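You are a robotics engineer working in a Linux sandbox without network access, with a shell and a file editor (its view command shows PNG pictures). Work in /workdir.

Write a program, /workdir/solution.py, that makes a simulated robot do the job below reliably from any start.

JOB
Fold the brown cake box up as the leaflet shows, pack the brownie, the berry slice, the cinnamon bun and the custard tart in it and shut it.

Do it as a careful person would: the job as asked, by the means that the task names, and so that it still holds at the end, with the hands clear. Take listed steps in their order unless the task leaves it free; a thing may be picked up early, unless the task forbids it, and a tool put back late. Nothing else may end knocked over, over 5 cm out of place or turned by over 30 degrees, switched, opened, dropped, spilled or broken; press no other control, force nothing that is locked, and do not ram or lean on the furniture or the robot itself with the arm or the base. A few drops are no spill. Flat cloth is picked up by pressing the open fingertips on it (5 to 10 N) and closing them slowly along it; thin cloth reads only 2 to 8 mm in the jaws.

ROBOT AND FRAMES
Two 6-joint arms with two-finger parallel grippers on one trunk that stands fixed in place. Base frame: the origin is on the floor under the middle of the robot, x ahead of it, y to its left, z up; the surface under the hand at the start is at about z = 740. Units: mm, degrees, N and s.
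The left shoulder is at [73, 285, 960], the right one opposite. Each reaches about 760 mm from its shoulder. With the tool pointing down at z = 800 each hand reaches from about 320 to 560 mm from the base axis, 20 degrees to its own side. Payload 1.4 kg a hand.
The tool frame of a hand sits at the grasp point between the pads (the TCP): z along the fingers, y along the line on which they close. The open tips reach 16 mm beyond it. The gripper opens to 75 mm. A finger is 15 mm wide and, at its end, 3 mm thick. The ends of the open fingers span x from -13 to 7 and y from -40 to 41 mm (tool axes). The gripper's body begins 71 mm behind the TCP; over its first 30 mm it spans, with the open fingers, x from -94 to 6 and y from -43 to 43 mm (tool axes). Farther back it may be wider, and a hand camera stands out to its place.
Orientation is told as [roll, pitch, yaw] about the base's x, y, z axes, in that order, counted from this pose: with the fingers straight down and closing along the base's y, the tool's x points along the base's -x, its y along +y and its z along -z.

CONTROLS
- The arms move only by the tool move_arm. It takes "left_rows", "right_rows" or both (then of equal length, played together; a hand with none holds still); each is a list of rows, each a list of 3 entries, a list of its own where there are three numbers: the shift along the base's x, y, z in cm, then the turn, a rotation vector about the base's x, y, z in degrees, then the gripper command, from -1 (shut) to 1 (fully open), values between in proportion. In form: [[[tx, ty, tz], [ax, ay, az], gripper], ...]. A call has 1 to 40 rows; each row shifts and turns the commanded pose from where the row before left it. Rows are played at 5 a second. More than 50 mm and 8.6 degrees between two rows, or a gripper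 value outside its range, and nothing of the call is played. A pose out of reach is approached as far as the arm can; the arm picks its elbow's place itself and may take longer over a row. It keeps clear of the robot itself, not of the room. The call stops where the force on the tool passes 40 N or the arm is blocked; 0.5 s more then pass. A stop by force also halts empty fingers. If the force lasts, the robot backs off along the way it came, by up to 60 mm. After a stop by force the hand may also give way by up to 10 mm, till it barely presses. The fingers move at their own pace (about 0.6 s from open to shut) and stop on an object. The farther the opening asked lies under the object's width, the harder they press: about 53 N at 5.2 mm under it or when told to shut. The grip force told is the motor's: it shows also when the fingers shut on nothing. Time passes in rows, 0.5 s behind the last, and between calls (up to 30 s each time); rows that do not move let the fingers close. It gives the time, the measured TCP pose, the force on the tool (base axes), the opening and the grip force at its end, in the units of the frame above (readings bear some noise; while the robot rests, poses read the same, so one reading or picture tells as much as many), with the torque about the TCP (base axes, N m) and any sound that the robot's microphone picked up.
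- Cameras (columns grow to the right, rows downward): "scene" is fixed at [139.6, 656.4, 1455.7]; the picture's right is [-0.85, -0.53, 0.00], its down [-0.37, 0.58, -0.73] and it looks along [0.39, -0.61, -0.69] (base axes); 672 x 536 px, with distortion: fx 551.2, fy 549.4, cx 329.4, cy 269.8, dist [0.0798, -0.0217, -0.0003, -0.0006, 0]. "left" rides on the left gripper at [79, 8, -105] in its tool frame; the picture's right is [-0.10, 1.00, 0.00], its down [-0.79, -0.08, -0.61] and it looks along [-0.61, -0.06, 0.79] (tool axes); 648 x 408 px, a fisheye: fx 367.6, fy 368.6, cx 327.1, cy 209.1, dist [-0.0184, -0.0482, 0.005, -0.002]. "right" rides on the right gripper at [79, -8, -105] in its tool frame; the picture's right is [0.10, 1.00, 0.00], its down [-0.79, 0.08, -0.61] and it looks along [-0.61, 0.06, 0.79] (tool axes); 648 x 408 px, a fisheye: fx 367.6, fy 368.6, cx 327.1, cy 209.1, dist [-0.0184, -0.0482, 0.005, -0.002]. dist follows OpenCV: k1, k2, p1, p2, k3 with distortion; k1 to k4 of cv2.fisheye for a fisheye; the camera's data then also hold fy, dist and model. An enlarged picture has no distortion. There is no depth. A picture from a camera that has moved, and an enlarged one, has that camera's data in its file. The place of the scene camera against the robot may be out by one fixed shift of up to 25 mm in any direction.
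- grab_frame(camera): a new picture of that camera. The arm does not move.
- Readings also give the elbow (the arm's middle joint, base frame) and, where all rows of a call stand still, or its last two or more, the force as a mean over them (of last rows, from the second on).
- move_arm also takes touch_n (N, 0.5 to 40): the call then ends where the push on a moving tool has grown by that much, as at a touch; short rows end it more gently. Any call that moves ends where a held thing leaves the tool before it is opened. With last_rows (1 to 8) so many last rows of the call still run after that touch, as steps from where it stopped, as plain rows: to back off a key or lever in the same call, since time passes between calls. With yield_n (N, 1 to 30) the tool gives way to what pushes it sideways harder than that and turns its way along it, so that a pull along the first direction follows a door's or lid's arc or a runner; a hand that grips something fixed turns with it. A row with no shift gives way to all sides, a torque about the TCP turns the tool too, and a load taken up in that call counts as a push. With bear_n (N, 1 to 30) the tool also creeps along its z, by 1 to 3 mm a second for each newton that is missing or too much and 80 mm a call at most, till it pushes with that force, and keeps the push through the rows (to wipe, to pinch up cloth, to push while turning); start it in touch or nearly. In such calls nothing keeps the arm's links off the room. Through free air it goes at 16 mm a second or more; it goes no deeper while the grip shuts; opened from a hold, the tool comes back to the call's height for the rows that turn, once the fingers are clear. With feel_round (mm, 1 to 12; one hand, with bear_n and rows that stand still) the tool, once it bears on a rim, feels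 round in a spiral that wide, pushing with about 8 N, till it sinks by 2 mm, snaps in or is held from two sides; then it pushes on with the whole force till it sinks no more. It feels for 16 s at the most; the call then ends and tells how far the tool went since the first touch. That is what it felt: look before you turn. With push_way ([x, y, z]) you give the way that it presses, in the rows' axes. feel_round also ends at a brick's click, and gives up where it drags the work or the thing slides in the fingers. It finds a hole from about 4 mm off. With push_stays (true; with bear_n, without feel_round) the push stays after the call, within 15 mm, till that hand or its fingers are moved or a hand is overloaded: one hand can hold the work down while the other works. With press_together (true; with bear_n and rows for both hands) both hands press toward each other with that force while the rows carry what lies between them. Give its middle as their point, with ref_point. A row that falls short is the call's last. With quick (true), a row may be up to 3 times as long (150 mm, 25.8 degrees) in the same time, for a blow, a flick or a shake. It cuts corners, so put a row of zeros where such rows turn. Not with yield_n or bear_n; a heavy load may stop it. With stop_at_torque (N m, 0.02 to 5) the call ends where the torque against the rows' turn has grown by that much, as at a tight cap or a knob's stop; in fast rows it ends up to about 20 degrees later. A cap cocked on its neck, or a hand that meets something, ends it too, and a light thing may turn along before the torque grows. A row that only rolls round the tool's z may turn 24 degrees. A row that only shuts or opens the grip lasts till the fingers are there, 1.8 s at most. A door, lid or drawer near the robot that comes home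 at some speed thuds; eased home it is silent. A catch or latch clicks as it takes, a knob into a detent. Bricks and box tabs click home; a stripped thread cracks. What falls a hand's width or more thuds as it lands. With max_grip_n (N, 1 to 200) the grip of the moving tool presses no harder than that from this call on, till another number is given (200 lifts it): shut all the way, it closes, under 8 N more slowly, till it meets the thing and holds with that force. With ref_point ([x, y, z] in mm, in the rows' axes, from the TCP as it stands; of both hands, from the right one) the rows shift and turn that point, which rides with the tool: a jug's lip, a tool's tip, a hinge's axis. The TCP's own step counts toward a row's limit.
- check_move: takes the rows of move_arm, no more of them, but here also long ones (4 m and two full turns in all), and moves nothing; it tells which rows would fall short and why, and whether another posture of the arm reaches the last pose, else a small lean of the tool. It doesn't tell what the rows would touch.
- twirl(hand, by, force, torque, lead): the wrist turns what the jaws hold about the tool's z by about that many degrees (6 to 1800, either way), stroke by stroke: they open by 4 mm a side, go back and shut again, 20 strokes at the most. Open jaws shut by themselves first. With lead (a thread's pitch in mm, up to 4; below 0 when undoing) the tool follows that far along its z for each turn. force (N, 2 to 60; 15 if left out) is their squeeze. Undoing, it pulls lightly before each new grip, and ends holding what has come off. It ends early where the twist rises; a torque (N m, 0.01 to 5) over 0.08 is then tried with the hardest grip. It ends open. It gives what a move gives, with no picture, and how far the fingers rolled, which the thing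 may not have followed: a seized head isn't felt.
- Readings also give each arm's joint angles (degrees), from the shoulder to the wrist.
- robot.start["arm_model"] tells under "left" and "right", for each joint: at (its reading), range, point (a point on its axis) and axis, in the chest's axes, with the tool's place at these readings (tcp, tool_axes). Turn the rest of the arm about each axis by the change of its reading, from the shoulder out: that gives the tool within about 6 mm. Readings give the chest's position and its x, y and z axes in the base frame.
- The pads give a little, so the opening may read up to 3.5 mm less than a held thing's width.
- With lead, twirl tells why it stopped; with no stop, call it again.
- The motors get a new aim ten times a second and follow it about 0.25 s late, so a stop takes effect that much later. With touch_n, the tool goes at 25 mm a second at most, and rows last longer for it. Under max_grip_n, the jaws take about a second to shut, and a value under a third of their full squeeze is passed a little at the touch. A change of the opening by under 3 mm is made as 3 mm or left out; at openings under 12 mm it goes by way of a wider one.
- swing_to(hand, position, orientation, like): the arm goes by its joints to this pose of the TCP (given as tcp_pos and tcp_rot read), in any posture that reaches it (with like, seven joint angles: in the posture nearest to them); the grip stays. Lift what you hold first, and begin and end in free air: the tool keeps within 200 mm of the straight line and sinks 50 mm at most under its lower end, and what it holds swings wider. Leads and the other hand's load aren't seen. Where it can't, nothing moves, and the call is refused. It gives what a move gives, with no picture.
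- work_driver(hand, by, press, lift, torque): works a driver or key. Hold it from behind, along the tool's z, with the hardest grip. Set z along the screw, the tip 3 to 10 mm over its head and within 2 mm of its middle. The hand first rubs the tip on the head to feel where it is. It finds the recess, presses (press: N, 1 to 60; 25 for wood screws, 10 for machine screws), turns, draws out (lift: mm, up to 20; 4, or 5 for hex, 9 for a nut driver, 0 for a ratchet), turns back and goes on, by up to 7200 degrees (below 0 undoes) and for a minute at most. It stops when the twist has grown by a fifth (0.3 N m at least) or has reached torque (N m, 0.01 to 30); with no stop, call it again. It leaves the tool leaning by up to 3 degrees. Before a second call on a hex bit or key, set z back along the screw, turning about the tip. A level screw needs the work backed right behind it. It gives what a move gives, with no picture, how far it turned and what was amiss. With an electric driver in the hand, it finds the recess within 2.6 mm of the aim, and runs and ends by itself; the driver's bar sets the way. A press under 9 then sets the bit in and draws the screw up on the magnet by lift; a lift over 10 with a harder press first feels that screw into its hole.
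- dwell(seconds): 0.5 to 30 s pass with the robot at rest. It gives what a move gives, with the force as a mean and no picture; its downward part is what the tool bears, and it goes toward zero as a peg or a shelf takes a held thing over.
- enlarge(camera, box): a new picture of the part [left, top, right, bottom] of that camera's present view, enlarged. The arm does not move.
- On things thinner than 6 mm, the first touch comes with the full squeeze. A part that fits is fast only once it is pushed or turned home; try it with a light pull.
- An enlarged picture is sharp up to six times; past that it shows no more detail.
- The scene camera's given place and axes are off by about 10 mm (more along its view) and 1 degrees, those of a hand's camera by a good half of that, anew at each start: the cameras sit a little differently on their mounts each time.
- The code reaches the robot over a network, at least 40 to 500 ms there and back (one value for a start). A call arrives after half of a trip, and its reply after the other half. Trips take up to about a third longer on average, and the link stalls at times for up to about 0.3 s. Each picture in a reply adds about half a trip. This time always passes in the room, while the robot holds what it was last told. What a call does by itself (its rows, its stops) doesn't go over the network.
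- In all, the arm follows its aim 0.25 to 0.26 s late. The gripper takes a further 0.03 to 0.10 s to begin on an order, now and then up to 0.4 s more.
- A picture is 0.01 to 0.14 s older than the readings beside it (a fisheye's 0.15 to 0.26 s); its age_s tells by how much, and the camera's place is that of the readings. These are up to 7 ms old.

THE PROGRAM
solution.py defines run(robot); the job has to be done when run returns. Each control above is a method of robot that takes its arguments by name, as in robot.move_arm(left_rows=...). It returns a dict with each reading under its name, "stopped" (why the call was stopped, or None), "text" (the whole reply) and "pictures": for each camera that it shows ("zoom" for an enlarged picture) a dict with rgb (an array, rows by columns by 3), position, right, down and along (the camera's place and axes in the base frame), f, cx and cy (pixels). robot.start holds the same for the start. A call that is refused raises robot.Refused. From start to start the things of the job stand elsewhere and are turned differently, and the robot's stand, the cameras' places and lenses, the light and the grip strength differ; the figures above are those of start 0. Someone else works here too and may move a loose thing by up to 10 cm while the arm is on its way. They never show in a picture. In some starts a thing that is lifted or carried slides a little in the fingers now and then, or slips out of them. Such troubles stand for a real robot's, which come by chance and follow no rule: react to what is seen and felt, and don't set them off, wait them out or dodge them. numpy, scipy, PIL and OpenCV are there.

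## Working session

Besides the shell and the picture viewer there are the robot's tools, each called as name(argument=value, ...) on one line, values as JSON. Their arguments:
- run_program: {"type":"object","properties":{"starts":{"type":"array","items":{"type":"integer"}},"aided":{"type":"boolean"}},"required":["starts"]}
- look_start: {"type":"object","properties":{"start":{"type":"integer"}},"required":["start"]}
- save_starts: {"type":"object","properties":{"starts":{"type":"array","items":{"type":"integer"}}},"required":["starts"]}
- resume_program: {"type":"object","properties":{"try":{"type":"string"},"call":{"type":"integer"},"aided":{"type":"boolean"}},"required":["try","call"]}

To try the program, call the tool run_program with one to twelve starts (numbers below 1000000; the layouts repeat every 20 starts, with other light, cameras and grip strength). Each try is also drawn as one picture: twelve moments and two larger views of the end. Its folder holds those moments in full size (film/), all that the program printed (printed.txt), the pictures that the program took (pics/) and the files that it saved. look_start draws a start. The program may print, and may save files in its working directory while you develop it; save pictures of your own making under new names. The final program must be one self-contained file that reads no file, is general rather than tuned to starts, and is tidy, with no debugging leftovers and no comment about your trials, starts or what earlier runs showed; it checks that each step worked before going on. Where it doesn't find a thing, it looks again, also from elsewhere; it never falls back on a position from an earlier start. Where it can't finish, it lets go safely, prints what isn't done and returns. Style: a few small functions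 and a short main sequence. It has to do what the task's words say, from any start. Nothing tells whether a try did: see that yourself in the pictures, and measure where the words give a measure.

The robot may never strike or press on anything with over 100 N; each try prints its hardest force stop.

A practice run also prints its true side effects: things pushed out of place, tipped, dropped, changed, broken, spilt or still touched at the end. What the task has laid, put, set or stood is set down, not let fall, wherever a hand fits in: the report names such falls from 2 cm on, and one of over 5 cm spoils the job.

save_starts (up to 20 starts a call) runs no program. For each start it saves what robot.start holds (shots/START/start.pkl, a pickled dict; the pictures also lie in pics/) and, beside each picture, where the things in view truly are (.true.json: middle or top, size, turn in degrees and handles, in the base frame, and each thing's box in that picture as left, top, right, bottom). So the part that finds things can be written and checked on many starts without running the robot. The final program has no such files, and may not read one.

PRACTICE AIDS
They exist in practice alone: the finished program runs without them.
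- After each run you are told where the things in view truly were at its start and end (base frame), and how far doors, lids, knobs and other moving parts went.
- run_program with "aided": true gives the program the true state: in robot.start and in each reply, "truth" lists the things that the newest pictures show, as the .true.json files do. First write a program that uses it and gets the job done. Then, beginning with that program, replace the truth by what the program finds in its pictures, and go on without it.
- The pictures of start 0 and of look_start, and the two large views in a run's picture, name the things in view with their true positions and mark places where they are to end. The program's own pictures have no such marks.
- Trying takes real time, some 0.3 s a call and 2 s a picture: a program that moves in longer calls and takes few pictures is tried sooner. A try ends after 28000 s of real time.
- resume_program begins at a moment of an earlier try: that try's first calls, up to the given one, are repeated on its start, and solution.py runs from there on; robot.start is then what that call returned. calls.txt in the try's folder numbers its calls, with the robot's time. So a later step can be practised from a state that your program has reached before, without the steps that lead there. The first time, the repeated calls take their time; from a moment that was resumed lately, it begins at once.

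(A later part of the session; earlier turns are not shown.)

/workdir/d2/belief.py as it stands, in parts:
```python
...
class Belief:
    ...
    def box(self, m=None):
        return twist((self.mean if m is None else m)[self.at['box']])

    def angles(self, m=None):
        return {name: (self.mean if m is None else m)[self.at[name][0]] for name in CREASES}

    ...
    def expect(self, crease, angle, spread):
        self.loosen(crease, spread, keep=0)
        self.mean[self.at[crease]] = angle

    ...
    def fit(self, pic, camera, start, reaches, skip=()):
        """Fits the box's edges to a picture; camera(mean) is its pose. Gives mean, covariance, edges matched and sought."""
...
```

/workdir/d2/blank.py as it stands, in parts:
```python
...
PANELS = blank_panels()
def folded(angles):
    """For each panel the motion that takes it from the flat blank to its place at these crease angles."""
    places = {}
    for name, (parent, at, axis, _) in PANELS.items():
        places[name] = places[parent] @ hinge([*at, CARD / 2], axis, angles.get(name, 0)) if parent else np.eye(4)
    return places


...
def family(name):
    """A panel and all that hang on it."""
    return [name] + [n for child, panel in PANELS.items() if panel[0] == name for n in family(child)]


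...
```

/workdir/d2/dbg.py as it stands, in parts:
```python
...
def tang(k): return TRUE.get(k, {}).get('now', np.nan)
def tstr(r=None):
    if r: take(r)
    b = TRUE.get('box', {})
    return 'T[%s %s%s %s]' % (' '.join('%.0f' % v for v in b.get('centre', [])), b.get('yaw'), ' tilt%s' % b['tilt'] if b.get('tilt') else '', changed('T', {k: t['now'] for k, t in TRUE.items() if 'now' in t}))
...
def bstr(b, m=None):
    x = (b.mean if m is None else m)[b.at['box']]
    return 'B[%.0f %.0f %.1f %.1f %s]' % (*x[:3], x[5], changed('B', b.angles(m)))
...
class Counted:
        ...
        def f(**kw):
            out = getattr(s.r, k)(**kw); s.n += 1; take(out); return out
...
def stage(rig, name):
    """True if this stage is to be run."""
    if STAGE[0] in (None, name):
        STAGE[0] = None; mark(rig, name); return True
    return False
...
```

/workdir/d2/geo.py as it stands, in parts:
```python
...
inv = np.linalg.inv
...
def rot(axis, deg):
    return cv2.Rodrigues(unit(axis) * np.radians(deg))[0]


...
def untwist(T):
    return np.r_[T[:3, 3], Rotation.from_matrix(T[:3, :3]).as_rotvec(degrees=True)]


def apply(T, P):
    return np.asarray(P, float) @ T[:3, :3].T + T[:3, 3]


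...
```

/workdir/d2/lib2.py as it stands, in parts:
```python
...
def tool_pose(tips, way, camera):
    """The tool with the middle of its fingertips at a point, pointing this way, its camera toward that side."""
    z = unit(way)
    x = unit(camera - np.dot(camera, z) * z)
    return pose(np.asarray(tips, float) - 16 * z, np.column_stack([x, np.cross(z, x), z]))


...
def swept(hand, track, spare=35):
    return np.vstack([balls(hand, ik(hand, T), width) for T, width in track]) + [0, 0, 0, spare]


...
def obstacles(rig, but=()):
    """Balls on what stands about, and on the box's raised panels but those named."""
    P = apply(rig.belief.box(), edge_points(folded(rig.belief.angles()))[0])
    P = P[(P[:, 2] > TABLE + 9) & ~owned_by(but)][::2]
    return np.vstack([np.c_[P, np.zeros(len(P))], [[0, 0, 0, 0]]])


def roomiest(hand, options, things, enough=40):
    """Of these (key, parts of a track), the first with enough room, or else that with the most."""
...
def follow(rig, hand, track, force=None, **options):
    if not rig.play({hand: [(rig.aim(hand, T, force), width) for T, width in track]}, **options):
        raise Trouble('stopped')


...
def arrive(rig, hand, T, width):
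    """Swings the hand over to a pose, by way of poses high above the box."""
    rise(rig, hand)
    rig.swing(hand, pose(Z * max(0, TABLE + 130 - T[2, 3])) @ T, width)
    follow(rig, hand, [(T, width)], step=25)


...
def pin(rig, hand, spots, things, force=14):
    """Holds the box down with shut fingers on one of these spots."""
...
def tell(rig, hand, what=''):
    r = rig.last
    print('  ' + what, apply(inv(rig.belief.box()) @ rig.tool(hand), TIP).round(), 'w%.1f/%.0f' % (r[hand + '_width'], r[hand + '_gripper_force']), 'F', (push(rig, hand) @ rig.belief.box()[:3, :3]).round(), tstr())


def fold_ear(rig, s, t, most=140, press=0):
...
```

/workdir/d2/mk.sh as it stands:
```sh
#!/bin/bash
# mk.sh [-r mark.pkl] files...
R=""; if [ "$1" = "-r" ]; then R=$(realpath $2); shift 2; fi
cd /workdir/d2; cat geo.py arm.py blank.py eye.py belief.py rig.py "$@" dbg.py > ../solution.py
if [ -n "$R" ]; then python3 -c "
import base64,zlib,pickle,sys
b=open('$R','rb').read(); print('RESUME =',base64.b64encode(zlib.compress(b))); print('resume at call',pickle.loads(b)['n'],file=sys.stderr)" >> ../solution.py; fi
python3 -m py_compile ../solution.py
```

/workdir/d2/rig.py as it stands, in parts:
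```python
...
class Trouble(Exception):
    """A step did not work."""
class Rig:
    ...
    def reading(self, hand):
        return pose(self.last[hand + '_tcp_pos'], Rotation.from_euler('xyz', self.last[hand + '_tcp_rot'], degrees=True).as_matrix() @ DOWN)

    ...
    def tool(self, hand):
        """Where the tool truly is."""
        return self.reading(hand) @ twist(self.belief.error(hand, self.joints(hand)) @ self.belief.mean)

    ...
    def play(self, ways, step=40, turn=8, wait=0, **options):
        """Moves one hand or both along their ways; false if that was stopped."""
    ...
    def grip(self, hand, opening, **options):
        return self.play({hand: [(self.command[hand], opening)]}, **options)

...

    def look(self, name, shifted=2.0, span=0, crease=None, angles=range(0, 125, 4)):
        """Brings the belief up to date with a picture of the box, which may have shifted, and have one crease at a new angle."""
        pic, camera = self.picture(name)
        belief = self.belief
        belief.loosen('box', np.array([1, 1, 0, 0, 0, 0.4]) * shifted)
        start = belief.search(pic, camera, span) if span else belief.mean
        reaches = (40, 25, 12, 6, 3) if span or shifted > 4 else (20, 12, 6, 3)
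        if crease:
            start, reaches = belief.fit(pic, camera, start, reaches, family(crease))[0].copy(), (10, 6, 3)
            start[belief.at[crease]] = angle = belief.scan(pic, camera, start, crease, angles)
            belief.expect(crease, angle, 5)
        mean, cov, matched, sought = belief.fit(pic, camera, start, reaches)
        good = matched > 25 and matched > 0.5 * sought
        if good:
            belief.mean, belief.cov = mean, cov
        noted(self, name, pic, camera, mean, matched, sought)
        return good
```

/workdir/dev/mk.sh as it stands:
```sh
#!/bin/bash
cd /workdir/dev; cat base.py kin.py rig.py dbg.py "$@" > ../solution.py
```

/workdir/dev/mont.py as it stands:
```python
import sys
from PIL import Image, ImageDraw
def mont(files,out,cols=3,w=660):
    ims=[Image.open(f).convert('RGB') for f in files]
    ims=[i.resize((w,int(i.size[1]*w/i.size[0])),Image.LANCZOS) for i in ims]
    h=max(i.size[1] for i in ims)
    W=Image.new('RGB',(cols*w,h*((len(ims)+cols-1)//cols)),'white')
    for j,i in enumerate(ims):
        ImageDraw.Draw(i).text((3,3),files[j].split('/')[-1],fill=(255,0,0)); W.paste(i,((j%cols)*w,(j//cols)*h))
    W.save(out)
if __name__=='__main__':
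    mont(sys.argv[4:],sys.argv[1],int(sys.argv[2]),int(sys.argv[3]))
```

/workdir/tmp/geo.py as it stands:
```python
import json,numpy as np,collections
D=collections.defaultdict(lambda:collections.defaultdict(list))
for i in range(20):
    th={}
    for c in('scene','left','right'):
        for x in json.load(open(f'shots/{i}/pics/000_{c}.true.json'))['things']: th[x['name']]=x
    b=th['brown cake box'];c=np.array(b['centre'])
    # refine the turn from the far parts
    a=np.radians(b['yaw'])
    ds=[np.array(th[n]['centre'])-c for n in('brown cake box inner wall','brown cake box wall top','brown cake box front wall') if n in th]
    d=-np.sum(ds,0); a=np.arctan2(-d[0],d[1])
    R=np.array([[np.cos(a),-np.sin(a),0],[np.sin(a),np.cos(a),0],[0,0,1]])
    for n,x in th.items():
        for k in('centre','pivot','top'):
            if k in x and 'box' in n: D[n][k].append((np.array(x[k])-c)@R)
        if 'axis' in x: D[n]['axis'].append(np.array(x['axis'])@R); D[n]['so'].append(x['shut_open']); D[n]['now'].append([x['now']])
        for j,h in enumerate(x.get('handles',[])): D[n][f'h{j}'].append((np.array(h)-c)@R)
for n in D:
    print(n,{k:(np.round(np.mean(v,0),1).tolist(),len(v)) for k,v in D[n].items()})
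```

```bash
cd /workdir && cat >> d2/lib2.py <<'EOF'


def between(A, B, count):
    """Poses from A to B, both lying flat."""
    turn = untwist(B @ inv(A))[5]
    return [pose(A[:3, 3] + f * (B - A)[:3, 3], rot(Z, f * turn) @ A[:3, :3]) for f in np.linspace(0, 1, count)]


def carry_tracks(box, angles, goal):
    for lean in (0, 20, -20):
        for s in (s for s in (-1, 1) if angles['side', s] > 55):
            for v in (25, -25):
                for c in (-1, 1):
                    grasp = folded({('side', s): 86})['side', s] @ tool_pose([s * 112, v, 1.5], rot(Z, lean) @ (-s * X), c * Y)
                    way = [(B @ grasp, 0) for B in between(box, goal, 10)]
                    yield (lean, s, v, c), ([(pose(70 * Z) @ way[0][0], 64), (way[0][0], 64)], way, [(way[-1][0], 40), (pose(70 * Z) @ way[-1][0], 40)])


def carry(rig, x, y, yaw):
    belief = rig.belief
    goal = pose([x, y, belief.box()[2, 3]], rot(Z, yaw))
    key, parts = roomiest('left', carry_tracks(belief.box(), belief.angles(), goal), obstacles(rig, PANELS))
    arrive(rig, 'left', *parts[0][0])
    rig.look('left', shifted=5)
    come, way, go = dict(carry_tracks(belief.box(), belief.angles(), goal))[key]
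    follow(rig, 'left', come, step=20)
    rig.grip('left', 0, max_grip_n=30, wait=8); tell(rig, 'left', 'pinch')
    follow(rig, 'left', way, -1.5 * Z, step=15, turn=3, wait=1)
    rig.grip('left', go[0][1], max_grip_n=200, wait=2)
    follow(rig, 'left', go, step=20)
    belief.mean[belief.at['box'][[0, 1, 5]]] = x, y, yaw
    rig.look('left', shifted=8)
    print('carried', bstr(rig.belief), tstr())


class Stance:
    """A hand's way of working in a frame that rides with the box: its fingers close along the frame's x, its camera
    lies toward c * y, and it leans toward the camera. Pad 1 is the one at larger x, pad -1 the other, 0 their middle."""

    def __init__(self, rig, hand, local, c, lean):
        self.rig, self.hand, self.local, self.c, self.lean = rig, hand, local, c, lean

    def frame(self):
        return self.rig.belief.box() @ self.local

    def corner(self, pad, width):
        return np.array([np.interp(self.lean, [-5, 5], [-5, 6.5]), self.c * pad * width / 2, 16])

    def pose(self, point, pad=0, width=0, tilt=0):
        """The tool's pose with that pad's tip at the point, the hand tilted toward smaller x."""
        R = rot(Y, -tilt) @ rot(X, -self.c * self.lean) @ np.column_stack([self.c * Y, self.c * X, -Z])
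        return self.frame() @ pose(np.asarray(point, float) - R @ self.corner(pad, width), R)

    def stop(self, point, pad=0, width=0, tilt=0, force=(0, 0, 0), opening=None):
        aim = self.rig.aim(self.hand, self.pose(point, pad, width, tilt), self.frame()[:3, :3] @ force, self.corner(pad, width))
        return aim, width if opening is None else opening

    def go(self, *stops, **options):
        return self.rig.play({self.hand: stops}, **options)

    def width(self):
        return self.rig.width(self.hand)

    def tip(self, pad=0, more=0):
        return apply(inv(self.frame()) @ self.rig.tool(self.hand), self.corner(pad, self.width() + more))

    def tilt(self):
        across = self.c * self.frame()[:3, :3].T @ self.rig.tool(self.hand)[:3, 1]
        return np.degrees(np.arcsin(across[2]))

    def push(self):
        return push(self.rig, self.hand) @ self.frame()[:3, :3]

    def share(self):
        """How much of the hand's push pad -1 bears, by the torque at the wrist."""
        R, last = self.rig.reading(self.hand)[:3, :3], self.rig.last
        force, moment = np.array(last[self.hand + '_ft_force']) @ R, 1000 * np.array(last[self.hand + '_moment']) @ R
        return 0.5 - self.c * (moment[0] + 16 * force[1]) / min(force[2], -5) / 78


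def crease_frame(name, offset=0):
    """A frame under a flat flap's crease, with x toward its free edge."""
    _, at, axis, _ = PANELS[name]
    return pose(np.array([*at, 0]) + offset * np.abs(axis), np.column_stack([np.cross(Z, axis), -axis, Z]))


def stances(rig, hand, name, offsets, leans, keys):
    for lean in leans:
        for offset in offsets:
            for c in (-1, 1):
                h = Stance(rig, hand, crease_frame(name, offset), c, lean)
                yield (offset, c, lean), [[(h.pose(*key), key[2])] for key in keys]


def choose(rig, hand, name, offsets, leans, keys, things):
    (offset, c, lean), _ = roomiest(hand, stances(rig, hand, name, offsets, leans, keys), things)
    return Stance(rig, hand, crease_frame(name, offset), c, lean)


PRESS, BIAS, GRIP = 24, 2, 12


def bite(h, name, inside, most):
    """One fingertip holds the card down inside a crease; the other pad takes the flap's edge, and the hand tilts."""
    h.go(h.stop([-inside, 0, 16], -1, 75, 0), h.stop([-inside, 0, 6], -1, 75, 0), step=15, max_grip_n=200)
    level, s = 0, ''
    for i in range(16):
        pressed = -h.push()[2]
        if pressed > PRESS - 6:
            s += '%.2f ' % h.share()
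            if 0.55 < h.share() < 0.87:
                break
            level += np.clip(4 * (0.7 - h.share()), -1.3, 1.3)
        h.go(h.stop([-inside, 0, h.tip(-1)[2]], -1, 75, level, -min(PRESS, pressed + 10) * Z), step=8)
    s += 'n%d lv%.1f F%.0f,%.0f t%.1f z%.1f ' % (i, level, *h.push()[::2], h.tilt(), h.tip(-1)[2])
    h.rig.grip(h.hand, 0, max_grip_n=GRIP, wait=4)
    s += 'w%.0f/%.0f sh%.1f a%.0f |' % (h.width(), h.rig.last[h.hand + '_gripper_force'], h.share(), tang(name))
    for tilts in ((level + 2, level + 4, 6, 12, 18, 24), (30, 36), (43, 50)):
        if h.width() > 1.2 and tilts[0] < most:
            at, level = h.tip(-1, 6), tilts[-1]
            h.go(*[h.stop(at, -1, h.width() + 6, tilt, (-BIAS, 0, -PRESS), 0) for tilt in tilts], step=30)
            s += ' %.0f(%.0f,%.0f;%.0f,%.0f)' % (tang(name), h.tip(-1)[0], h.width(), *h.push()[::2])
    held, at = h.width(), h.tip(-1, 6)
    widths = [held, *np.arange(held, 75, 8), 75, 75]
    h.go(*[h.stop(at, -1, w + 6, level, -4 * Z, lag) for w, lag in zip(widths[1:], widths)], h.stop(at + 10 * Z, -1, 81, min(level, 15), opening=75), step=20, max_grip_n=200)
    print(s, 'rest %.0f' % tang(name))
    return held


def lift_flap(rig, name, offsets, reach, most, done):
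    inside = 69 - reach
    keys = [([-inside - 10, 0, 95], -1, 75, 0), ([-inside, 0, 3], -1, 75, -3), ([-inside, 0, 3], -1, 55, most), ([-5, 0, 3], -1, 10, most)]
    h = choose(rig, 'left', name, offsets, (10, 20, 0, -10), keys, obstacles(rig))
    arrive(rig, 'left', h.pose(*keys[0]), 75)
    rig.look(h.hand, shifted=5)
    for _ in range(6):
        held = bite(h, name, inside, most)
        h.go(h.stop(*keys[0]), step=25)
        rig.look(h.hand, shifted=8, skip=family(name))
        if done(held):
            return
    raise Trouble('flap')


def roll_front(rig):
    keys = [([x, 0, z], -1, w, tilt) for x, z, w, tilt in (
        (128, 70, 0, -30), (122, 4, 0, -35), (92, 4, 0, -35), (70, 22, 0, -35), (45, 52, 0, -30), (12, 78, 0, -25), (-12, 80, 14, -25), (-30, 68, 36, -25),
        (-36, 54, 41, -18), (-34, 36, 37, -8), (-24, 22, 27, 0), (-11, 16, 14, 0))]
    h = choose(rig, 'right', 'front', (0, -20, -40), (0, 10, -10, 20, -20, 30), keys, obstacles(rig, [('ear', s, -1) for s in (-1, 1)] + family('front')))
    arm = swept('right', [(h.pose(*key), key[2]) for key in keys[5:]])
    pin(rig, 'left', [(u, 118) for u in (0, 40, -40)], np.vstack([obstacles(rig), arm]))
    arrive(rig, 'right', h.pose(*keys[0]), 0)
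    rig.look('right', shifted=5, skip=family('front'))
    for k in keys[1:]:
        h.go(h.stop(*k), step=10, turn=4); tell(rig, 'right', '')
    rig.grip('right', 0, max_grip_n=30, wait=5); tell(rig, 'right', 'pinch')
    h.go(h.stop([-3, 0, 18], 0, 45), h.stop([-3, 0, 110], 0, 45), step=15, max_grip_n=200); tell(rig, 'right', 'free')
    for name in ('front', 'rim', 'inner', ('side', 1), ('side', -1), ('ear', 1, -1), ('ear', -1, -1)):
        rig.belief.expect(name, 90, 2)
    rig.look('right')
EOF
python3 - <<'EOF'
s=open('/workdir/d2/rig.py').read()
s=s.replace("def look(self, name, shifted=2.0, span=0, crease=None, angles=range(0, 125, 4)):","def look(self, name, shifted=2.0, span=0, skip=(), crease=None, angles=range(0, 125, 4)):")
s=s.replace("mean, cov, matched, sought = belief.fit(pic, camera, start, reaches)\n","mean, cov, matched, sought = belief.fit(pic, camera, start, reaches, skip)\n")
open('/workdir/d2/rig.py','w').write(s)
EOF
cat > d2/e7.py <<'EOF'


def trial(rig):
    global VERBOSE
    VERBOSE = False
    if stage(rig, 'd'):
        carry(rig, 370, 255, 0)
        fold_ear(rig, 1, -1, 135, press=6)
    if stage(rig, 'e'):
        carry(rig, 360, 170, 8)
        lift_flap(rig, 'rim', (0,), 54.6, 36, lambda held: held > 35)
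    if stage(rig, 'f'):
        roll_front(rig)
    if stage(rig, 'g'): pass
EOF
d2/mk.sh -r runs/032_start30/mark_d.pkl lib2.py e7.py
```

```text
resume at call 229
```

resume_program(try="runs/032_start30", call=229, aided=true)

```text
start 30: the program ran to its end; ended at 539 s after 88 calls; force stops 1, the hardest at 41 N; side effects: cake box inner is still touched; cake box back is still touched; picture: runs/033_start30/film.png
truly, at the start (base frame, mm): brown cake box middle [368.0, 164.0, 741.0], turned 2.0 degrees; brownie middle [612.0, -214.0, 759.0], turned -116.0 degrees; brown cake box inside top [368.0, 166.0, 743.0], turned 2.0 degrees; berry slice middle [570.0, -293.0, 759.0], turned -122.0 degrees; cinnamon bun middle [529.0, -170.0, 761.0], turned -99.0 degrees; custard tart middle [488.0, -248.0, 759.0], turned -119.0 degrees; brown cake box front wall middle [372.0, 47.0, 741.0], turned to -0.0 degrees (shut 90.0, open 0.0); brown cake box left front ear middle [260.0, 43.0, 741.0], turned to -0.0 degrees (shut 90.0, open 0.0); brown cake box wall top middle [373.0, 18.0, 741.0], turned to -0.0 degrees (shut 90.0, open 0.0); brown cake box left side middle [256.0, 160.0, 741.0], turned to 0.0 degrees (shut 90.0, open 0.0); brown cake box inner wall middle [374.0, -10.0, 741.0], turned to -0.0 degrees (shut 90.0, open 0.0); brown cake box right front ear middle [484.0, 51.0, 741.0], turned to -0.0 degrees (shut 90.0, open 0.0); brown cake box right side middle [480.0, 168.0, 741.0], turned to 0.0 degrees (shut 90.0, open 0.0); brown cake box back wall middle [364.0, 282.0, 741.0], turned to -0.0 degrees (shut 90.0, open 0.0); brown cake box left back ear middle [252.0, 277.0, 741.0], turned to 0.0 degrees (shut 90.0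, open 0.0); brown cake box right back ear middle [476.0, 285.0, 741.0], turned to 0.0 degrees (shut 90.0, open 0.0)
truly, at the end (base frame, mm): brown cake box middle [367.0, 178.0, 743.0], turned 5.0 degrees; brownie middle [612.0, -214.0, 759.0], turned -116.0 degrees; brown cake box inside top [366.0, 180.0, 744.0], turned 5.0 degrees; berry slice middle [570.0, -293.0, 759.0], turned -122.0 degrees; cinnamon bun middle [529.0, -170.0, 761.0], turned -99.0 degrees; custard tart middle [488.0, -248.0, 759.0], turned -119.0 degrees; brown cake box back wall middle [357.0, 295.0, 741.0], turned to 0.7 degrees (shut 90.0, open 0.0); brown cake box inner wall middle [374.0, 90.0, 822.0], turned to 6.4 degrees (shut 90.0, open 0.0); brown cake box wall top middle [375.0, 77.0, 797.0], turned to 33.5 degrees (shut 90.0, open 0.0); brown cake box left back ear middle [290.0, 270.0, 774.0], turned to 71.5 degrees (shut 90.0, open 0.0); brown cake box right back ear middle [429.0, 285.0, 774.0], turned to 64.3 degrees (shut 90.0, open 0.0); brown cake box left front ear middle [308.0, 82.0, 777.0], turned to 84.8 degrees (shut 90.0, open 0.0); brown cake box front wall middle [375.0, 81.0, 769.0], turned to 77.0 degrees (shut 90.0, open 0.0); brown cake box lid middle [348.0, 407.0, 741.0], turned to 0.0 degrees (shut 90.0, open 0.0); brown cake box right front ear middle [442.0, 93.0, 778.0], turned to 84.5 degrees (shut 90.0, open 0.0); brown cake box left side middle [272.0, 171.0, 767.0], turned to 71.9 degrees (shut 90.0, open 0.0)
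truly, parts that move: brown cake box front wall turns from 90 (shut) to 0 (open) degrees: -0 at the start, -0.2 to 99.9 on the way, 77 at the end; brown cake box left front ear turns from 90 (shut) to 0 (open) degrees: -0 at the start, -1 to 138.3 on the way, 84.8 at the end; brown cake box wall top turns from 90 (shut) to 0 (open) degrees: -0 at the start, -0.1 to 54.6 on the way, 33.5 at the end; brown cake box left side turns from 90 (shut) to 0 (open) degrees: 0 at the start, 0 to 88.4 on the way, 71.9 at the end; brown cake box inner wall turns from 90 (shut) to 0 (open) degrees: -0 at the start, -0 to 16.9 on the way, 6.4 at the end; brown cake box right front ear turns from 90 (shut) to 0 (open) degrees: -0 at the start, -0.5 to 133.7 on the way, 84.5 at the end; brown cake box right side turns from 90 (shut) to 0 (open) degrees: 0 at the start, 0 to 89.6 on the way, 73.1 at the end; brown cake box back wall turns from 90 (shut) to 0 (open) degrees: -0 at the start, -1.9 to 2.2 on the way, 0.7 at the end
0 side-=75]
  plan left room 34 (88, 0, 1)
  pinch [  90. -125.   31.] w2.3/29 F [-1.  0. -5.] T[384 256 744 -2.0 tilt1 side+=87]
  half [  54. -101.   31.] w2.3/28 F [ 0.  1. -7.] T[384 256 742 -2.0 tilt1 ear+-=66]
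  most [ 62. -61.  32.] w2.3/29 F [-2. -0. -7.] T[385 256 742 -2.0 ear+-=134]
  off [ 57. -96.  99.] w26.5/0 F [ 1. -0.  1.] T[388 252 742 -3.0 ear+-=69 side+=73]
B[381 251 739.0 -2.0 ear+-=70] T[388 252 742 -3.0 ]
== mark e call 249 432s T[388 252 742 -3.0 ]
  plan left room 59 (0, -1, 25, 1)
  pinch [-85.  25.  26.] w2.3/29 F [-0.  1.  0.] T[392 252 742 -3.0 side-=86]
carried B[364 169 738.9 7.1 ] T[370 171 742 7.0 side-=75]
  plan left room 6 (0, -1, 10)
  ! 478 ['stopped in row 2: the held thing left the tool; the commanded pose is now the measured one']
0.98 1.01 0.30 1.01 0.25 1.01 0.41 0.98 0.24 1.02 0.51 0.72 n13 lv-1.3 F0,-28 t-2.2 z-1.3 w68/9 sh1.0 a1 | 19(-16,64;1,-27) 4(-3,14;-2,-16) rest 6
0.37 0.99 0.56 n3 lv0.1 F3,-30 t-2.4 z-4.3 w74/10 sh0.7 a6 | 27(-25,68;2,-32) 40(-17,57;0,-26) rest 16
== mark f call 293 503s T[362 183 742 6.0 rim=16 inner=3 ear+-=66]
  plan right room 40 (-40, -1, 0)
  plan left room 28 (30, (0, 118), -35, 90)
  pin [  7.9 110.6   2.2] [  4.1  -3.1 -15.1]
   [ -40. -215.   -2.] w0.0/38 F [-1. -0. -0.] T[369 175 742 6.0 ]
   [ -42. -184.   -1.] w0.0/39 F [ 1.  1. -1.] T[369 175 742 6.0 ]
   [ -44. -178.    8.] w0.0/39 F [ 1.  9. -3.] T[369 176 741 5.0 rim=22 inner=7]
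   [ -43. -146.   41.] w0.0/38 F [ 1.  3. -0.] T[369 176 742 5.0 front=12 rim=44 inner=16]
   [ -43. -113.   69.] w0.0/39 F [ 2.  4. -2.] T[369 176 745 5.0 tilt2 side-=73 front=49 rim=35 inner=11 ear+-=70 back=2]
   [-43. -94.  68.] w13.8/0 F [ 2.  4. -1.] T[369 176 742 5.0 ear--=83 side-=70 front=74 rim=32 ear+-=83]
   [-43. -79.  58.] w35.9/0 F [ 1.  3. -5.] T[369 176 741 5.0 ear--=107 front=95 ear+-=108 back=-0]
   [-43. -73.  51.] w40.7/0 F [ -2.   3. -12.] T[369 176 741 5.0 ear--=125 front=99 rim=46 inner=13 ear+-=127]
   [-45. -71.  49.] w36.8/0 F [ -2.   8. -26.] T[369 176 741 5.0 ear--=130 side-=72 rim=50 ear+-=131]
   [-47. -69.  43.] w26.7/0 F [ -1.   6. -34.] T[369 176 741 5.0 ]
  ! 534 ['stopped in row 1: the force at 41 N']
   [-47. -58.  54.] w13.8/0 F [ -1.   4. -13.] T[367 178 741 5.0 rim=52]
  pinch [-47. -52.  55.] w0.0/32 F [ -3.  -1. -15.] T[367 178 741 5.0 rim=55]
  free [-40. -96.  95.] w45.3/0 F [-0.  0.  1.] T[367 178 743 5.0 tilt1 ear--=85 front=77 rim=34 inner=6 ear+-=84]
== mark g call 317 538s T[367 178 743 5.0 tilt1 ]
```

```bash
cd /workdir && head -8 runs/033_start30/printed.txt; ls runs/033_start30 runs/033_start30/film; python3 dev/mont.py tmp/a.png 2 648 $(ls runs/033_start30/v*.jpg | tail -4)
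```

```text
== mark d call 229 387s T[381 159 742 21.0 ear--=72 side-=75 side+=73 ear-+=72 ear++=65]
  plan left room 67 (0, -1, 25, 1)
  pinch [-86.  23.  27.] w2.3/28 F [ 0.  2. -6.] T[384 159 741 20.0 side-=86]
carried B[374 255 739.2 -0.5 side-=75 ear--=73 ear-+=72 side+=74 ear++=68] T[381 254 742 -1.0 side-=75]
  plan left room 34 (88, 0, 1)
  pinch [  90. -125.   31.] w2.3/29 F [-1.  0. -5.] T[384 256 744 -2.0 tilt1 side+=87]
  half [  54. -101.   31.] w2.3/28 F [ 0.  1. -7.] T[384 256 742 -2.0 tilt1 ear+-=66]
  most [ 62. -61.  32.] w2.3/29 F [-2. -0. -7.] T[385 256 742 -2.0 ear+-=134]
runs/033_start30:
calls.txt
film
film.png
log.pkl
mark_d.pkl
mark_e.pkl
mark_f.pkl
mark_g.pkl
pics
printed.txt
solution.py
v002_left.jpg
v008_left.jpg
v011_left.jpg
v019_left.jpg
v022_left.jpg
v028_left.jpg
v032_left.jpg
v053_left.jpg
v063_left.jpg
v073_right.jpg
v087_right.jpg

runs/033_start30/film:
00_333s.png
01_354s.png
02_375s.png
03_375s.png
04_398s.png
05_420s.png
06_444s.png
07_468s.png
08_496s.png
09_496s.png
10_523s.png
11_539s.png
```

View /workdir/tmp/a.png

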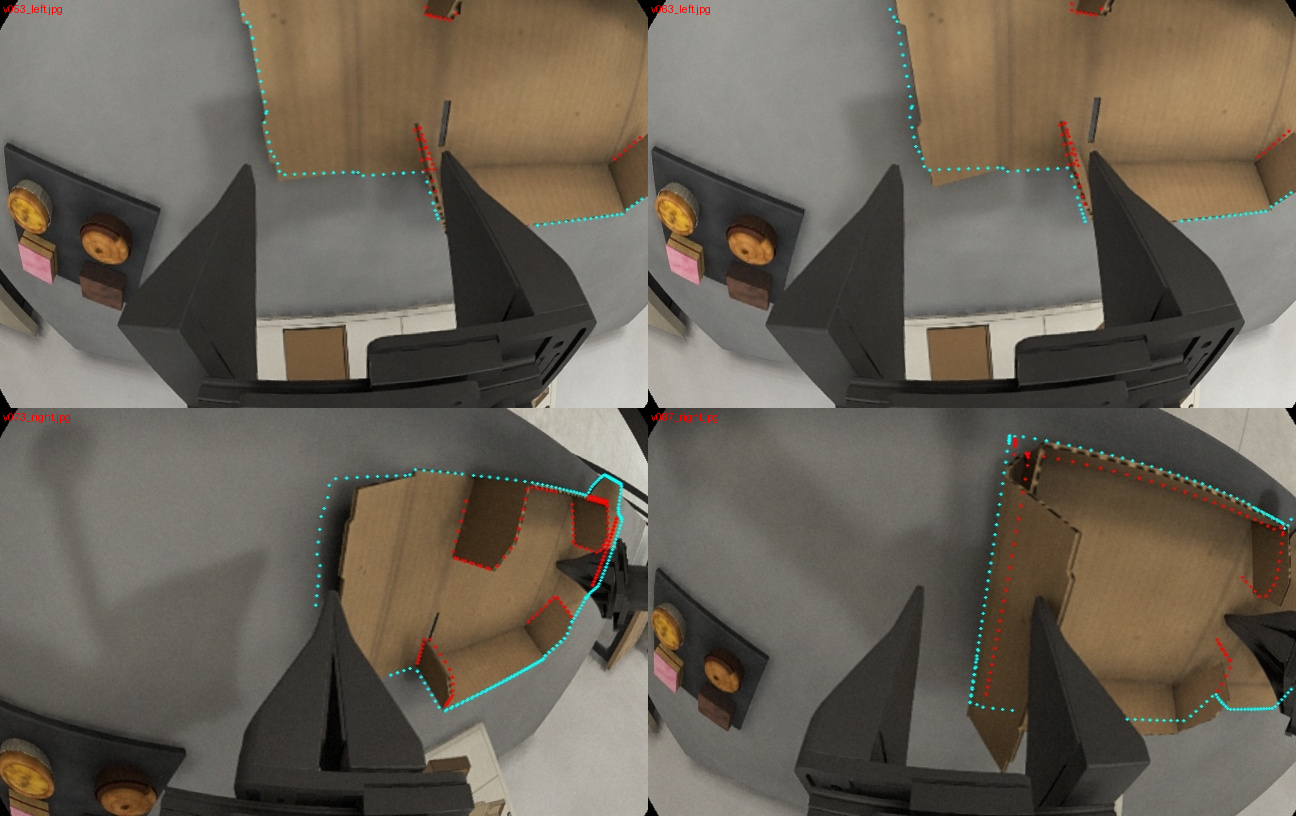

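```bash
cd /workdir
grep -h "side+=1[23]\|side-=1[23]" runs/02[1-5]*/printed.txt | cut -c1-200 | head -20; ls runs/033_start30/film >/dev/null; sed -n '/def raise_side/,/^def fold_ear/p' d2/lib_old.py | tail -12
```

```text
at 120 r [ -6.4 -57.1  20.2] [ -4.3 -57.1  21.5] w2.5/20N F [ 1. -3. -9.] M0.01 T[346 64 741 4.0 side+=120]
at 135 r [-12.3 -71.5   9.9] [-10.5 -71.6  11.6] w2.5/27N F [-1. -0. -6.] M0.04 T[340 57 742 4.0 side+=134 ear--=1]
at 120 r [ -7.  -70.6  12.2] [ -4.9 -70.6  13.5] w2.5/27N F [ 2.  1. -7.] M-0.06 T[343 59 742 3.0 side+=121 ear--=1]
at 135 r [-10.7 -74.8   9.1] [ -8.9 -74.9  10.9] w2.5/21N F [-1. -2. -4.] M-0.04 T[343 57 742 2.0 ear+-=-5 side+=136 front=1 ear++=-4 ear--=1]
    b.go(*[b.stop([-2, y, 3], -1, w, 0, (0, 0, -12)) for w in (24, 16, 7)], max_grip_n=30, wait=2); b.tell('close')
    b.lean = 20
    for t in (15, 30, 45, 52):
        b.go(b.stop([-3, y, 4], -1, 7, t, (0, 0, -12)), turn=5); b.tell('fork')
    b.go(b.stop([-3, y, 4], -1, 7, 10, (0, 0, -8)), turn=6); b.tell('back')
    b.lean = 30
    b.go(b.stop([-6, y, 8], -1, 45, 0), b.stop([-6, y, 70], -1, 60, 0), step=15); b.tell('free')
    rig.belief.expect(('side', s), 68, 8)
    rig.look(a.name, shifted=5); rig.look(b.name)


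def fold_ear(rig, s, t):
```

```bash
cd /workdir && cat > d2/e8.py <<'EOF'


def trial(rig):
    global VERBOSE
    VERBOSE = False
    if stage(rig, 'b'):
        pin(rig, 'right', [(0, -120)], obstacles(rig))
        for s in (1, -1):
            keys = [([x, 0, z], -1, 0, 0) for x, z in ((32, 100), (32, 38), (0, 42), (-20, 38), (-31, 30))]
            h = choose(rig, 'left', ('side', s), (30,), (10, 20), keys, obstacles(rig, PANELS))
            arrive(rig, 'left', h.pose(*keys[0]), 0)
            rig.look('left', shifted=5)
            for k in keys[1:]:
                h.go(h.stop(*k), step=10)
            tell(rig, 'left', 'swept')
            for f in ((4, 8, 12, 18, 25) if s > 0 else (6, 12)):
                at = h.tip(-1)
                for _ in range(3):
                    z = h.tip(-1)[2]
                    h.go(h.stop([-np.sqrt(max(42**2 - z**2, 0)), 0, z - 1], -1, 0, 0, -f * Z), step=8)
                tell(rig, 'left', 'f%d' % f)
            h.go(h.stop([-10, 0, 50], -1, 0, 0), h.stop([20, 0, 100], -1, 0, 0), step=20); tell(rig, 'left', 'free')
            rig.look('left', shifted=5, skip=family(('side', s)))
            print(tstr())
EOF
d2/mk.sh -r runs/030_start30/mark_b.pkl lib2.py e8.py
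```

```text
resume at call 173
```

resume_program(try="runs/030_start30", call=173, aided=true)

```text
start 30: the program crashed; ended at 280 s after 10 calls; force stops 0; side effects: none; picture: runs/034_start30/film.png
truly, at the start (base frame, mm): brown cake box middle [368.0, 164.0, 741.0], turned 2.0 degrees; brownie middle [612.0, -214.0, 759.0], turned -116.0 degrees; brown cake box inside top [368.0, 166.0, 743.0], turned 2.0 degrees; berry slice middle [570.0, -293.0, 759.0], turned -122.0 degrees; cinnamon bun middle [529.0, -170.0, 761.0], turned -99.0 degrees; custard tart middle [488.0, -248.0, 759.0], turned -119.0 degrees; brown cake box front wall middle [372.0, 47.0, 741.0], turned to -0.0 degrees (shut 90.0, open 0.0); brown cake box left front ear middle [260.0, 43.0, 741.0], turned to -0.0 degrees (shut 90.0, open 0.0); brown cake box wall top middle [373.0, 18.0, 741.0], turned to -0.0 degrees (shut 90.0, open 0.0); brown cake box left side middle [256.0, 160.0, 741.0], turned to 0.0 degrees (shut 90.0, open 0.0); brown cake box inner wall middle [374.0, -10.0, 741.0], turned to -0.0 degrees (shut 90.0, open 0.0); brown cake box right front ear middle [484.0, 51.0, 741.0], turned to -0.0 degrees (shut 90.0, open 0.0); brown cake box right side middle [480.0, 168.0, 741.0], turned to 0.0 degrees (shut 90.0, open 0.0); brown cake box back wall middle [364.0, 282.0, 741.0], turned to -0.0 degrees (shut 90.0, open 0.0); brown cake box left back ear middle [252.0, 277.0, 741.0], turned to 0.0 degrees (shut 90.0, open 0.0); brown cake box right back ear middle [476.0, 285.0, 741.0], turned to 0.0 degrees (shut 90.0, open 0.0)
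truly, at the end (base frame, mm): brown cake box middle [366.0, 176.0, 742.0], turned 4.0 degrees; brownie middle [612.0, -214.0, 759.0], turned -116.0 degrees; brown cake box inside top [366.0, 177.0, 743.0], turned 4.0 degrees; berry slice middle [570.0, -293.0, 759.0], turned -122.0 degrees; cinnamon bun middle [529.0, -170.0, 761.0], turned -99.0 degrees; custard tart middle [488.0, -248.0, 759.0], turned -119.0 degrees; brown cake box left side middle [273.0, 169.0, 766.0], turned to 75.0 degrees (shut 90.0, open 0.0); brown cake box wall top middle [376.0, 30.0, 742.0], turned to -0.0 degrees (shut 90.0, open 0.0); brown cake box left front ear middle [281.0, 52.0, 766.0], turned to -0.2 degrees (shut 90.0, open 0.0); brown cake box front wall middle [374.0, 59.0, 742.0], turned to 0.1 degrees (shut 90.0, open 0.0); brown cake box inner wall middle [378.0, 1.0, 742.0], turned to -0.0 degrees (shut 90.0, open 0.0); brown cake box right front ear middle [471.0, 65.0, 765.0], turned to -0.0 degrees (shut 90.0, open 0.0); brown cake box left back ear middle [265.0, 286.0, 766.0], turned to -0.1 degrees (shut 90.0, open 0.0); brown cake box right side middle [463.0, 182.0, 765.0], turned to 65.7 degrees (shut 90.0, open 0.0); brown cake box back wall middle [358.0, 293.0, 741.0], turned to -0.0 degrees (shut 90.0, open 0.0); brown cake box right back ear middle [455.0, 299.0, 765.0], turned to -0.2 degrees (shut 90.0, open 0.0)
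truly, parts that move: brown cake box front wall turns from 90 (shut) to 0 (open) degrees: -0 at the start, -0 to 0.1 on the way, 0.1 at the end; brown cake box left front ear turns from 90 (shut) to 0 (open) degrees: -0 at the start, -0.2 to -0 on the way, -0.2 at the end; brown cake box wall top turns from 90 (shut) to 0 (open) degrees: -0 at the start, -0 to -0 on the way, -0 at the end; brown cake box left side turns from 90 (shut) to 0 (open) degrees: 0 at the start, 0 to 75 on the way, 75 at the end; brown cake box inner wall turns from 90 (shut) to 0 (open) degrees: -0 at the start, -0 to -0 on the way, -0 at the end; brown cake box right front ear turns from 90 (shut) to 0 (open) degrees: -0 at the start, -0 to -0 on the way, -0 at the end; brown cake box right side turns from 90 (shut) to 0 (open) degrees: 0 at the start, 0 to 65.7 on the way, 65.7 at the end; brown cake box back wall turns from 90 (shut) to 0 (open) degrees: -0 at the start, -0 to -0 on the way, -0 at the end
== mark b call 173 268s T[366 176 742 4.0 side-=75 side+=66]
  plan right room 59 (15, (0, -120), 0, 0)
  ! 272 ['right hand out of reach: row 16 (row 16: the arm would meet the other arm; short by 4.0 mm and 0.0 degrees)']
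  ! 273 ['right hand out of reach: row 1 (row 1: the arm would meet the other arm; short by 19.0 mm and 0.0 degrees)']
  ! 274 ['right hand out of reach: row 1 (row 1: the arm would meet the other arm; short by 15.0 mm and 0.0 degrees)']
  ! 275 ['right hand out of reach: row 1 (row 1: the arm would meet the other arm; short by 33.0 mm and 0.0 degrees)']
  ! 276 ['right hand out of reach: row 1 (row 1: the arm would meet the other arm; short by 31.0 mm and 0.0 degrees)']
  ! 277 ['right hand out of reach: row 1 (row 1: the arm would meet the other arm; short by 31.0 mm and 0.0 degrees)']
  ! 277 ['right hand out of reach: row 1 (row 1: the arm would meet the other arm; short by 25.0 mm and 0.0 degrees)']
  ! 278 ["right hand out of reach: row 1 (row 1: the arm would meet the robot's body; short by 0.0 mm and 0.0 degrees)"]
  pin [  -2.  -125.6  113.1] [-1.3 -1.7 -0.2]
  plan left room 84 (30, 1, 10)
  ! 280 ['left hand out of reach: row 1 (row 1: the arm would meet the other arm; short by 23.0 mm and 1.0 degrees)', 'stopped in row 2: the arm was blocked (arm near the other arm); the commanded pose is now the measured one']
  ! 280 ['left hand out of reach: row 1 (row 1: the arm would meet the other arm; short by 25.0 mm and 1.0 degrees)', 'stopped in row 1: the arm was blocked (arm near the other arm); the commanded pose is now the measured one']
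Traceback (most recent call last):
  File "solution.py", line 1016, in run
    try: trial(rig)
         ~~~~~^^^^^
  File "solution.py", line 931, in trial
    arrive(rig, 'left', h.pose(*keys[0]), 0)
    ~~~~~~^^^^^^^^^^^^^^^^^^^^^^^^^^^^^^^^^^
  File "solution.py", line 704, in arrive
    follow(rig, hand, [(T, width)], step=25)
    ~~~~~~^^^^^^^^^^^^^^^^^^^^^^^^^^^^^^^^^^
  File "solution.py", line 691, in follow
    raise Trouble('stopped')
<run_path>.Trouble: stopped
```

```bash
cd /workdir && cat > d2/e8.py <<'EOF'


def trial(rig):
    global VERBOSE
    VERBOSE = False
    if stage(rig, 'b'):
        for s in (1, -1):
            keys = [([-36, 0, 95], -1, 75, 0), ([-36, 0, 8], -1, 75, 10), ([-54, 0, 6], -1, 75, 28), ([-54, 0, 3], -1, 20, 28), ([-40, 0, 14], 1, 20, 0)]
            h = choose(rig, 'left', ('side', s), (30, 0), (10, 20), keys, obstacles(rig, PANELS))
            arrive(rig, 'left', h.pose(*keys[0]), 75)
            rig.look('left', shifted=5, skip=family(('side', s)))
            h.go(h.stop(*keys[1]), h.stop(*keys[2]), step=15)
            for f in (6, 10):
                h.go(h.stop([-54, 0, h.tip(-1)[2]], -1, 75, 28, -f * Z))
            tell(rig, 'left', 'down')
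            z = h.tip(-1)[2]
            h.go(*[h.stop([-54, 0, z], -1, w, 28, -10 * Z) for w in range(72, 23, -4)], max_grip_n=200, wait=1); tell(rig, 'left', 'closed')
            for f in ((5, 9, 13, 18, 25) if s > 0 else (10, 10)):
                for _ in range(3):
                    z = h.tip(1)[2]
                    h.go(h.stop([-np.sqrt(max(41**2 - z**2, 0)), 0, z - 1], 1, 24, 0, -f * Z), step=8, turn=5)
                tell(rig, 'left', 'f%d' % f)
            h.go(h.stop([-15, 0, 50], 1, 24, 0), h.stop([15, 0, 100], 1, 24, 0), step=20); tell(rig, 'left', 'free')
            rig.look('left', shifted=8, skip=family(('side', s)))
            print(tstr())
    if stage(rig, 'c'): pass
EOF
d2/mk.sh -r runs/030_start30/mark_b.pkl lib2.py e8.py
```

```text
resume at call 173
```

resume_program(try="runs/030_start30", call=173, aided=true)

```text
start 30: the program ran to its end; ended at 314 s after 39 calls; force stops 0; side effects: none; picture: runs/035_start30/film.png
truly, at the start (base frame, mm): brown cake box middle [368.0, 164.0, 741.0], turned 2.0 degrees; brownie middle [612.0, -214.0, 759.0], turned -116.0 degrees; brown cake box inside top [368.0, 166.0, 743.0], turned 2.0 degrees; berry slice middle [570.0, -293.0, 759.0], turned -122.0 degrees; cinnamon bun middle [529.0, -170.0, 761.0], turned -99.0 degrees; custard tart middle [488.0, -248.0, 759.0], turned -119.0 degrees; brown cake box front wall middle [372.0, 47.0, 741.0], turned to -0.0 degrees (shut 90.0, open 0.0); brown cake box left front ear middle [260.0, 43.0, 741.0], turned to -0.0 degrees (shut 90.0, open 0.0); brown cake box wall top middle [373.0, 18.0, 741.0], turned to -0.0 degrees (shut 90.0, open 0.0); brown cake box left side middle [256.0, 160.0, 741.0], turned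 to 0.0 degrees (shut 90.0, open 0.0); brown cake box inner wall middle [374.0, -10.0, 741.0], turned to -0.0 degrees (shut 90.0, open 0.0); brown cake box right front ear middle [484.0, 51.0, 741.0], turned to -0.0 degrees (shut 90.0, open 0.0); brown cake box right side middle [480.0, 168.0, 741.0], turned to 0.0 degrees (shut 90.0, open 0.0); brown cake box back wall middle [364.0, 282.0, 741.0], turned to -0.0 degrees (shut 90.0, open 0.0); brown cake box left back ear middle [252.0, 277.0, 741.0], turned to 0.0 degrees (shut 90.0, open 0.0); brown cake box right back ear middle [476.0, 285.0, 741.0], turned to 0.0 degrees (shut 90.0, open 0.0)
truly, at the end (base frame, mm): brown cake box middle [312.0, 175.0, 742.0], turned 1.0 degrees; brownie middle [612.0, -214.0, 759.0], turned -116.0 degrees; brown cake box inside top [312.0, 176.0, 743.0], turned 1.0 degrees; berry slice middle [570.0, -293.0, 759.0], turned -122.0 degrees; cinnamon bun middle [529.0, -170.0, 761.0], turned -99.0 degrees; custard tart middle [488.0, -248.0, 759.0], turned -119.0 degrees; brown cake box left side middle [219.0, 173.0, 766.0], turned to 74.4 degrees (shut 90.0, open 0.0); brown cake box left back ear middle [216.0, 290.0, 766.0], turned to -0.1 degrees (shut 90.0, open 0.0); brown cake box back wall middle [310.0, 292.0, 741.0], turned to -0.0 degrees (shut 90.0, open 0.0); brown cake box right side middle [407.0, 176.0, 766.0], turned to 70.9 degrees (shut 90.0, open 0.0); brown cake box left front ear middle [221.0, 55.0, 766.0], turned to -0.2 degrees (shut 90.0, open 0.0); brown cake box front wall middle [314.0, 57.0, 742.0], turned to 0.0 degrees (shut 90.0, open 0.0); brown cake box right back ear middle [405.0, 293.0, 766.0], turned to -0.2 degrees (shut 90.0, open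 0.0); brown cake box wall top middle [314.0, 28.0, 742.0], turned to 0.0 degrees (shut 90.0, open 0.0); brown cake box right front ear middle [409.0, 59.0, 766.0], turned to -0.0 degrees (shut 90.0, open 0.0); brown cake box inner wall middle [315.0, 0.0, 742.0], turned to 0.0 degrees (shut 90.0, open 0.0)
truly, parts that move: brown cake box front wall turns from 90 (shut) to 0 (open) degrees: -0 at the start, -0 to 0.1 on the way, 0 at the end; brown cake box left front ear turns from 90 (shut) to 0 (open) degrees: -0 at the start, -0.2 to -0 on the way, -0.2 at the end; brown cake box wall top turns from 90 (shut) to 0 (open) degrees: -0 at the start, -0 to -0 on the way, 0 at the end; brown cake box left side turns from 90 (shut) to 0 (open) degrees: 0 at the start, 0 to 75 on the way, 74.4 at the end; brown cake box inner wall turns from 90 (shut) to 0 (open) degrees: -0 at the start, -0 to -0 on the way, 0 at the end; brown cake box right front ear turns from 90 (shut) to 0 (open) degrees: -0 at the start, -0 to -0 on the way, -0 at the end; brown cake box right side turns from 90 (shut) to 0 (open) degrees: 0 at the start, 0 to 105.8 on the way, 70.9 at the end; brown cake box back wall turns from 90 (shut) to 0 (open) degrees: -0 at the start, -0 to -0 on the way, -0 at the end
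== mark b call 173 268s T[366 176 742 4.0 side-=75 side+=66]
  plan left room 46 (30, 1, 10)
  down [64. 22. 22.] w75.0/0 F [ 0.  0. -9.] T[354 175 741 3.0 side+=68]
  closed [47. 22. 11.] w23.7/0 F [-3. -1. -6.] T[335 174 741 2.0 side+=106]
  f5 [34. 23.  7.] w23.9/0 F [-0. -0. -1.] T[313 174 742 1.0 side+=75]
  f9 [32. 24.  3.] w23.9/0 F [  0.  -1. -12.] T[311 174 741 1.0 ]
  f13 [32. 24.  3.] w23.9/0 F [ -2.   1. -19.] T[311 174 741 1.0 ]
  f18 [31. 24.  2.] w23.9/0 F [ -0.   1. -24.] T[311 174 741 1.0 ]
  f25 [26. 25. -2.] w23.9/0 F [ -1.   1. -29.] T[311 174 741 1.0 ]
  free [ 93.  22. 100.] w23.9/0 F [ 3. -1.  1.] T[314 174 742 1.0 side+=71]
T[314 174 742 1.0 ]
  plan left room 47 (30, -1, 10)
  down [-63.  23.  22.] w74.8/0 F [ -4.  -1. -10.] T[314 174 741 1.0 ]
  closed [-47.  22.  11.] w23.5/0 F [ 3. -0. -6.] T[309 174 741 1.0 ]
  f10 [-37.  23.   4.] w23.7/0 F [ 2.  1. -7.] T[312 175 741 1.0 ]
  f10 [-37.  23.   2.] w23.7/0 F [  4.   1. -20.] T[312 175 741 1.0 ]
  free [-89.  21.  99.] w23.7/0 F [-0.  0.  1.] T[312 175 742 1.0 ]
T[312 175 742 1.0 ]
== mark c call 212 314s T[312 175 742 1.0 ]
```

```bash
cd /workdir && cat > d2/e8.py <<'EOF'


def trial(rig):
    global VERBOSE
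    VERBOSE = False
    def pt(a, r=37):
        a = np.radians(a)
        return [r * np.cos(a) + 1.5 * np.sin(a), 0, 1.5 + r * np.sin(a) - 1.5 * np.cos(a)]
    if stage(rig, 'b'):
        for s in (1, -1):
            keys = [([40, 0, 95], 1, 60, -5), (np.add(pt(80), [28, 0, 0]), 1, 60, -5), (pt(80), 1, 3, -5), (pt(130), 1, 3, 40), (pt(160), 1, 26, 0)]
            h = choose(rig, 'left', ('side', s), (30, 0), (10, 20), keys, obstacles(rig, PANELS))
            arrive(rig, 'left', h.pose(*keys[0]), 60)
            rig.look('left', shifted=5, skip=family(('side', s)))
            h.go(h.stop(*keys[1]), step=15)
            h.go(h.stop(*keys[2], opening=0), max_grip_n=25, wait=8); tell(rig, 'left', 'pinch')
            h.go(*[h.stop(pt(a), 1, 3, a - 90, -6 * Z, 0) for a in range(90, 131, 5)]); tell(rig, 'left', 'rolled')
            h.go(*[h.stop(pt(a), 1, w, t, -4 * Z) for a, w, t in ((131, 14, 40), (132, 20, 35), (133, 24, 25), (135, 26, 15), (137, 26, 5))], max_grip_n=200, turn=4); tell(rig, 'left', 'up')
            for f in ((5, 9, 13, 18, 25) if s > 0 else (10, 10)):
                for _ in range(3):
                    z = h.tip(1)[2]
                    h.go(h.stop([-np.sqrt(max(37**2 - z**2, 0)), 0, z - 0.5], 1, 26, 5, -f * Z), step=8, turn=5)
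                tell(rig, 'left', 'f%d' % f)
            h.go(h.stop([-15, 0, 50], 1, 24, 0), h.stop([15, 0, 100], 1, 24, 0), step=20); tell(rig, 'left', 'free')
            rig.look('left', shifted=8, skip=family(('side', s)))
            print(tstr())
    if stage(rig, 'c'): pass
EOF
d2/mk.sh -r runs/030_start30/mark_b.pkl lib2.py e8.py
```

```text
resume at call 173
```

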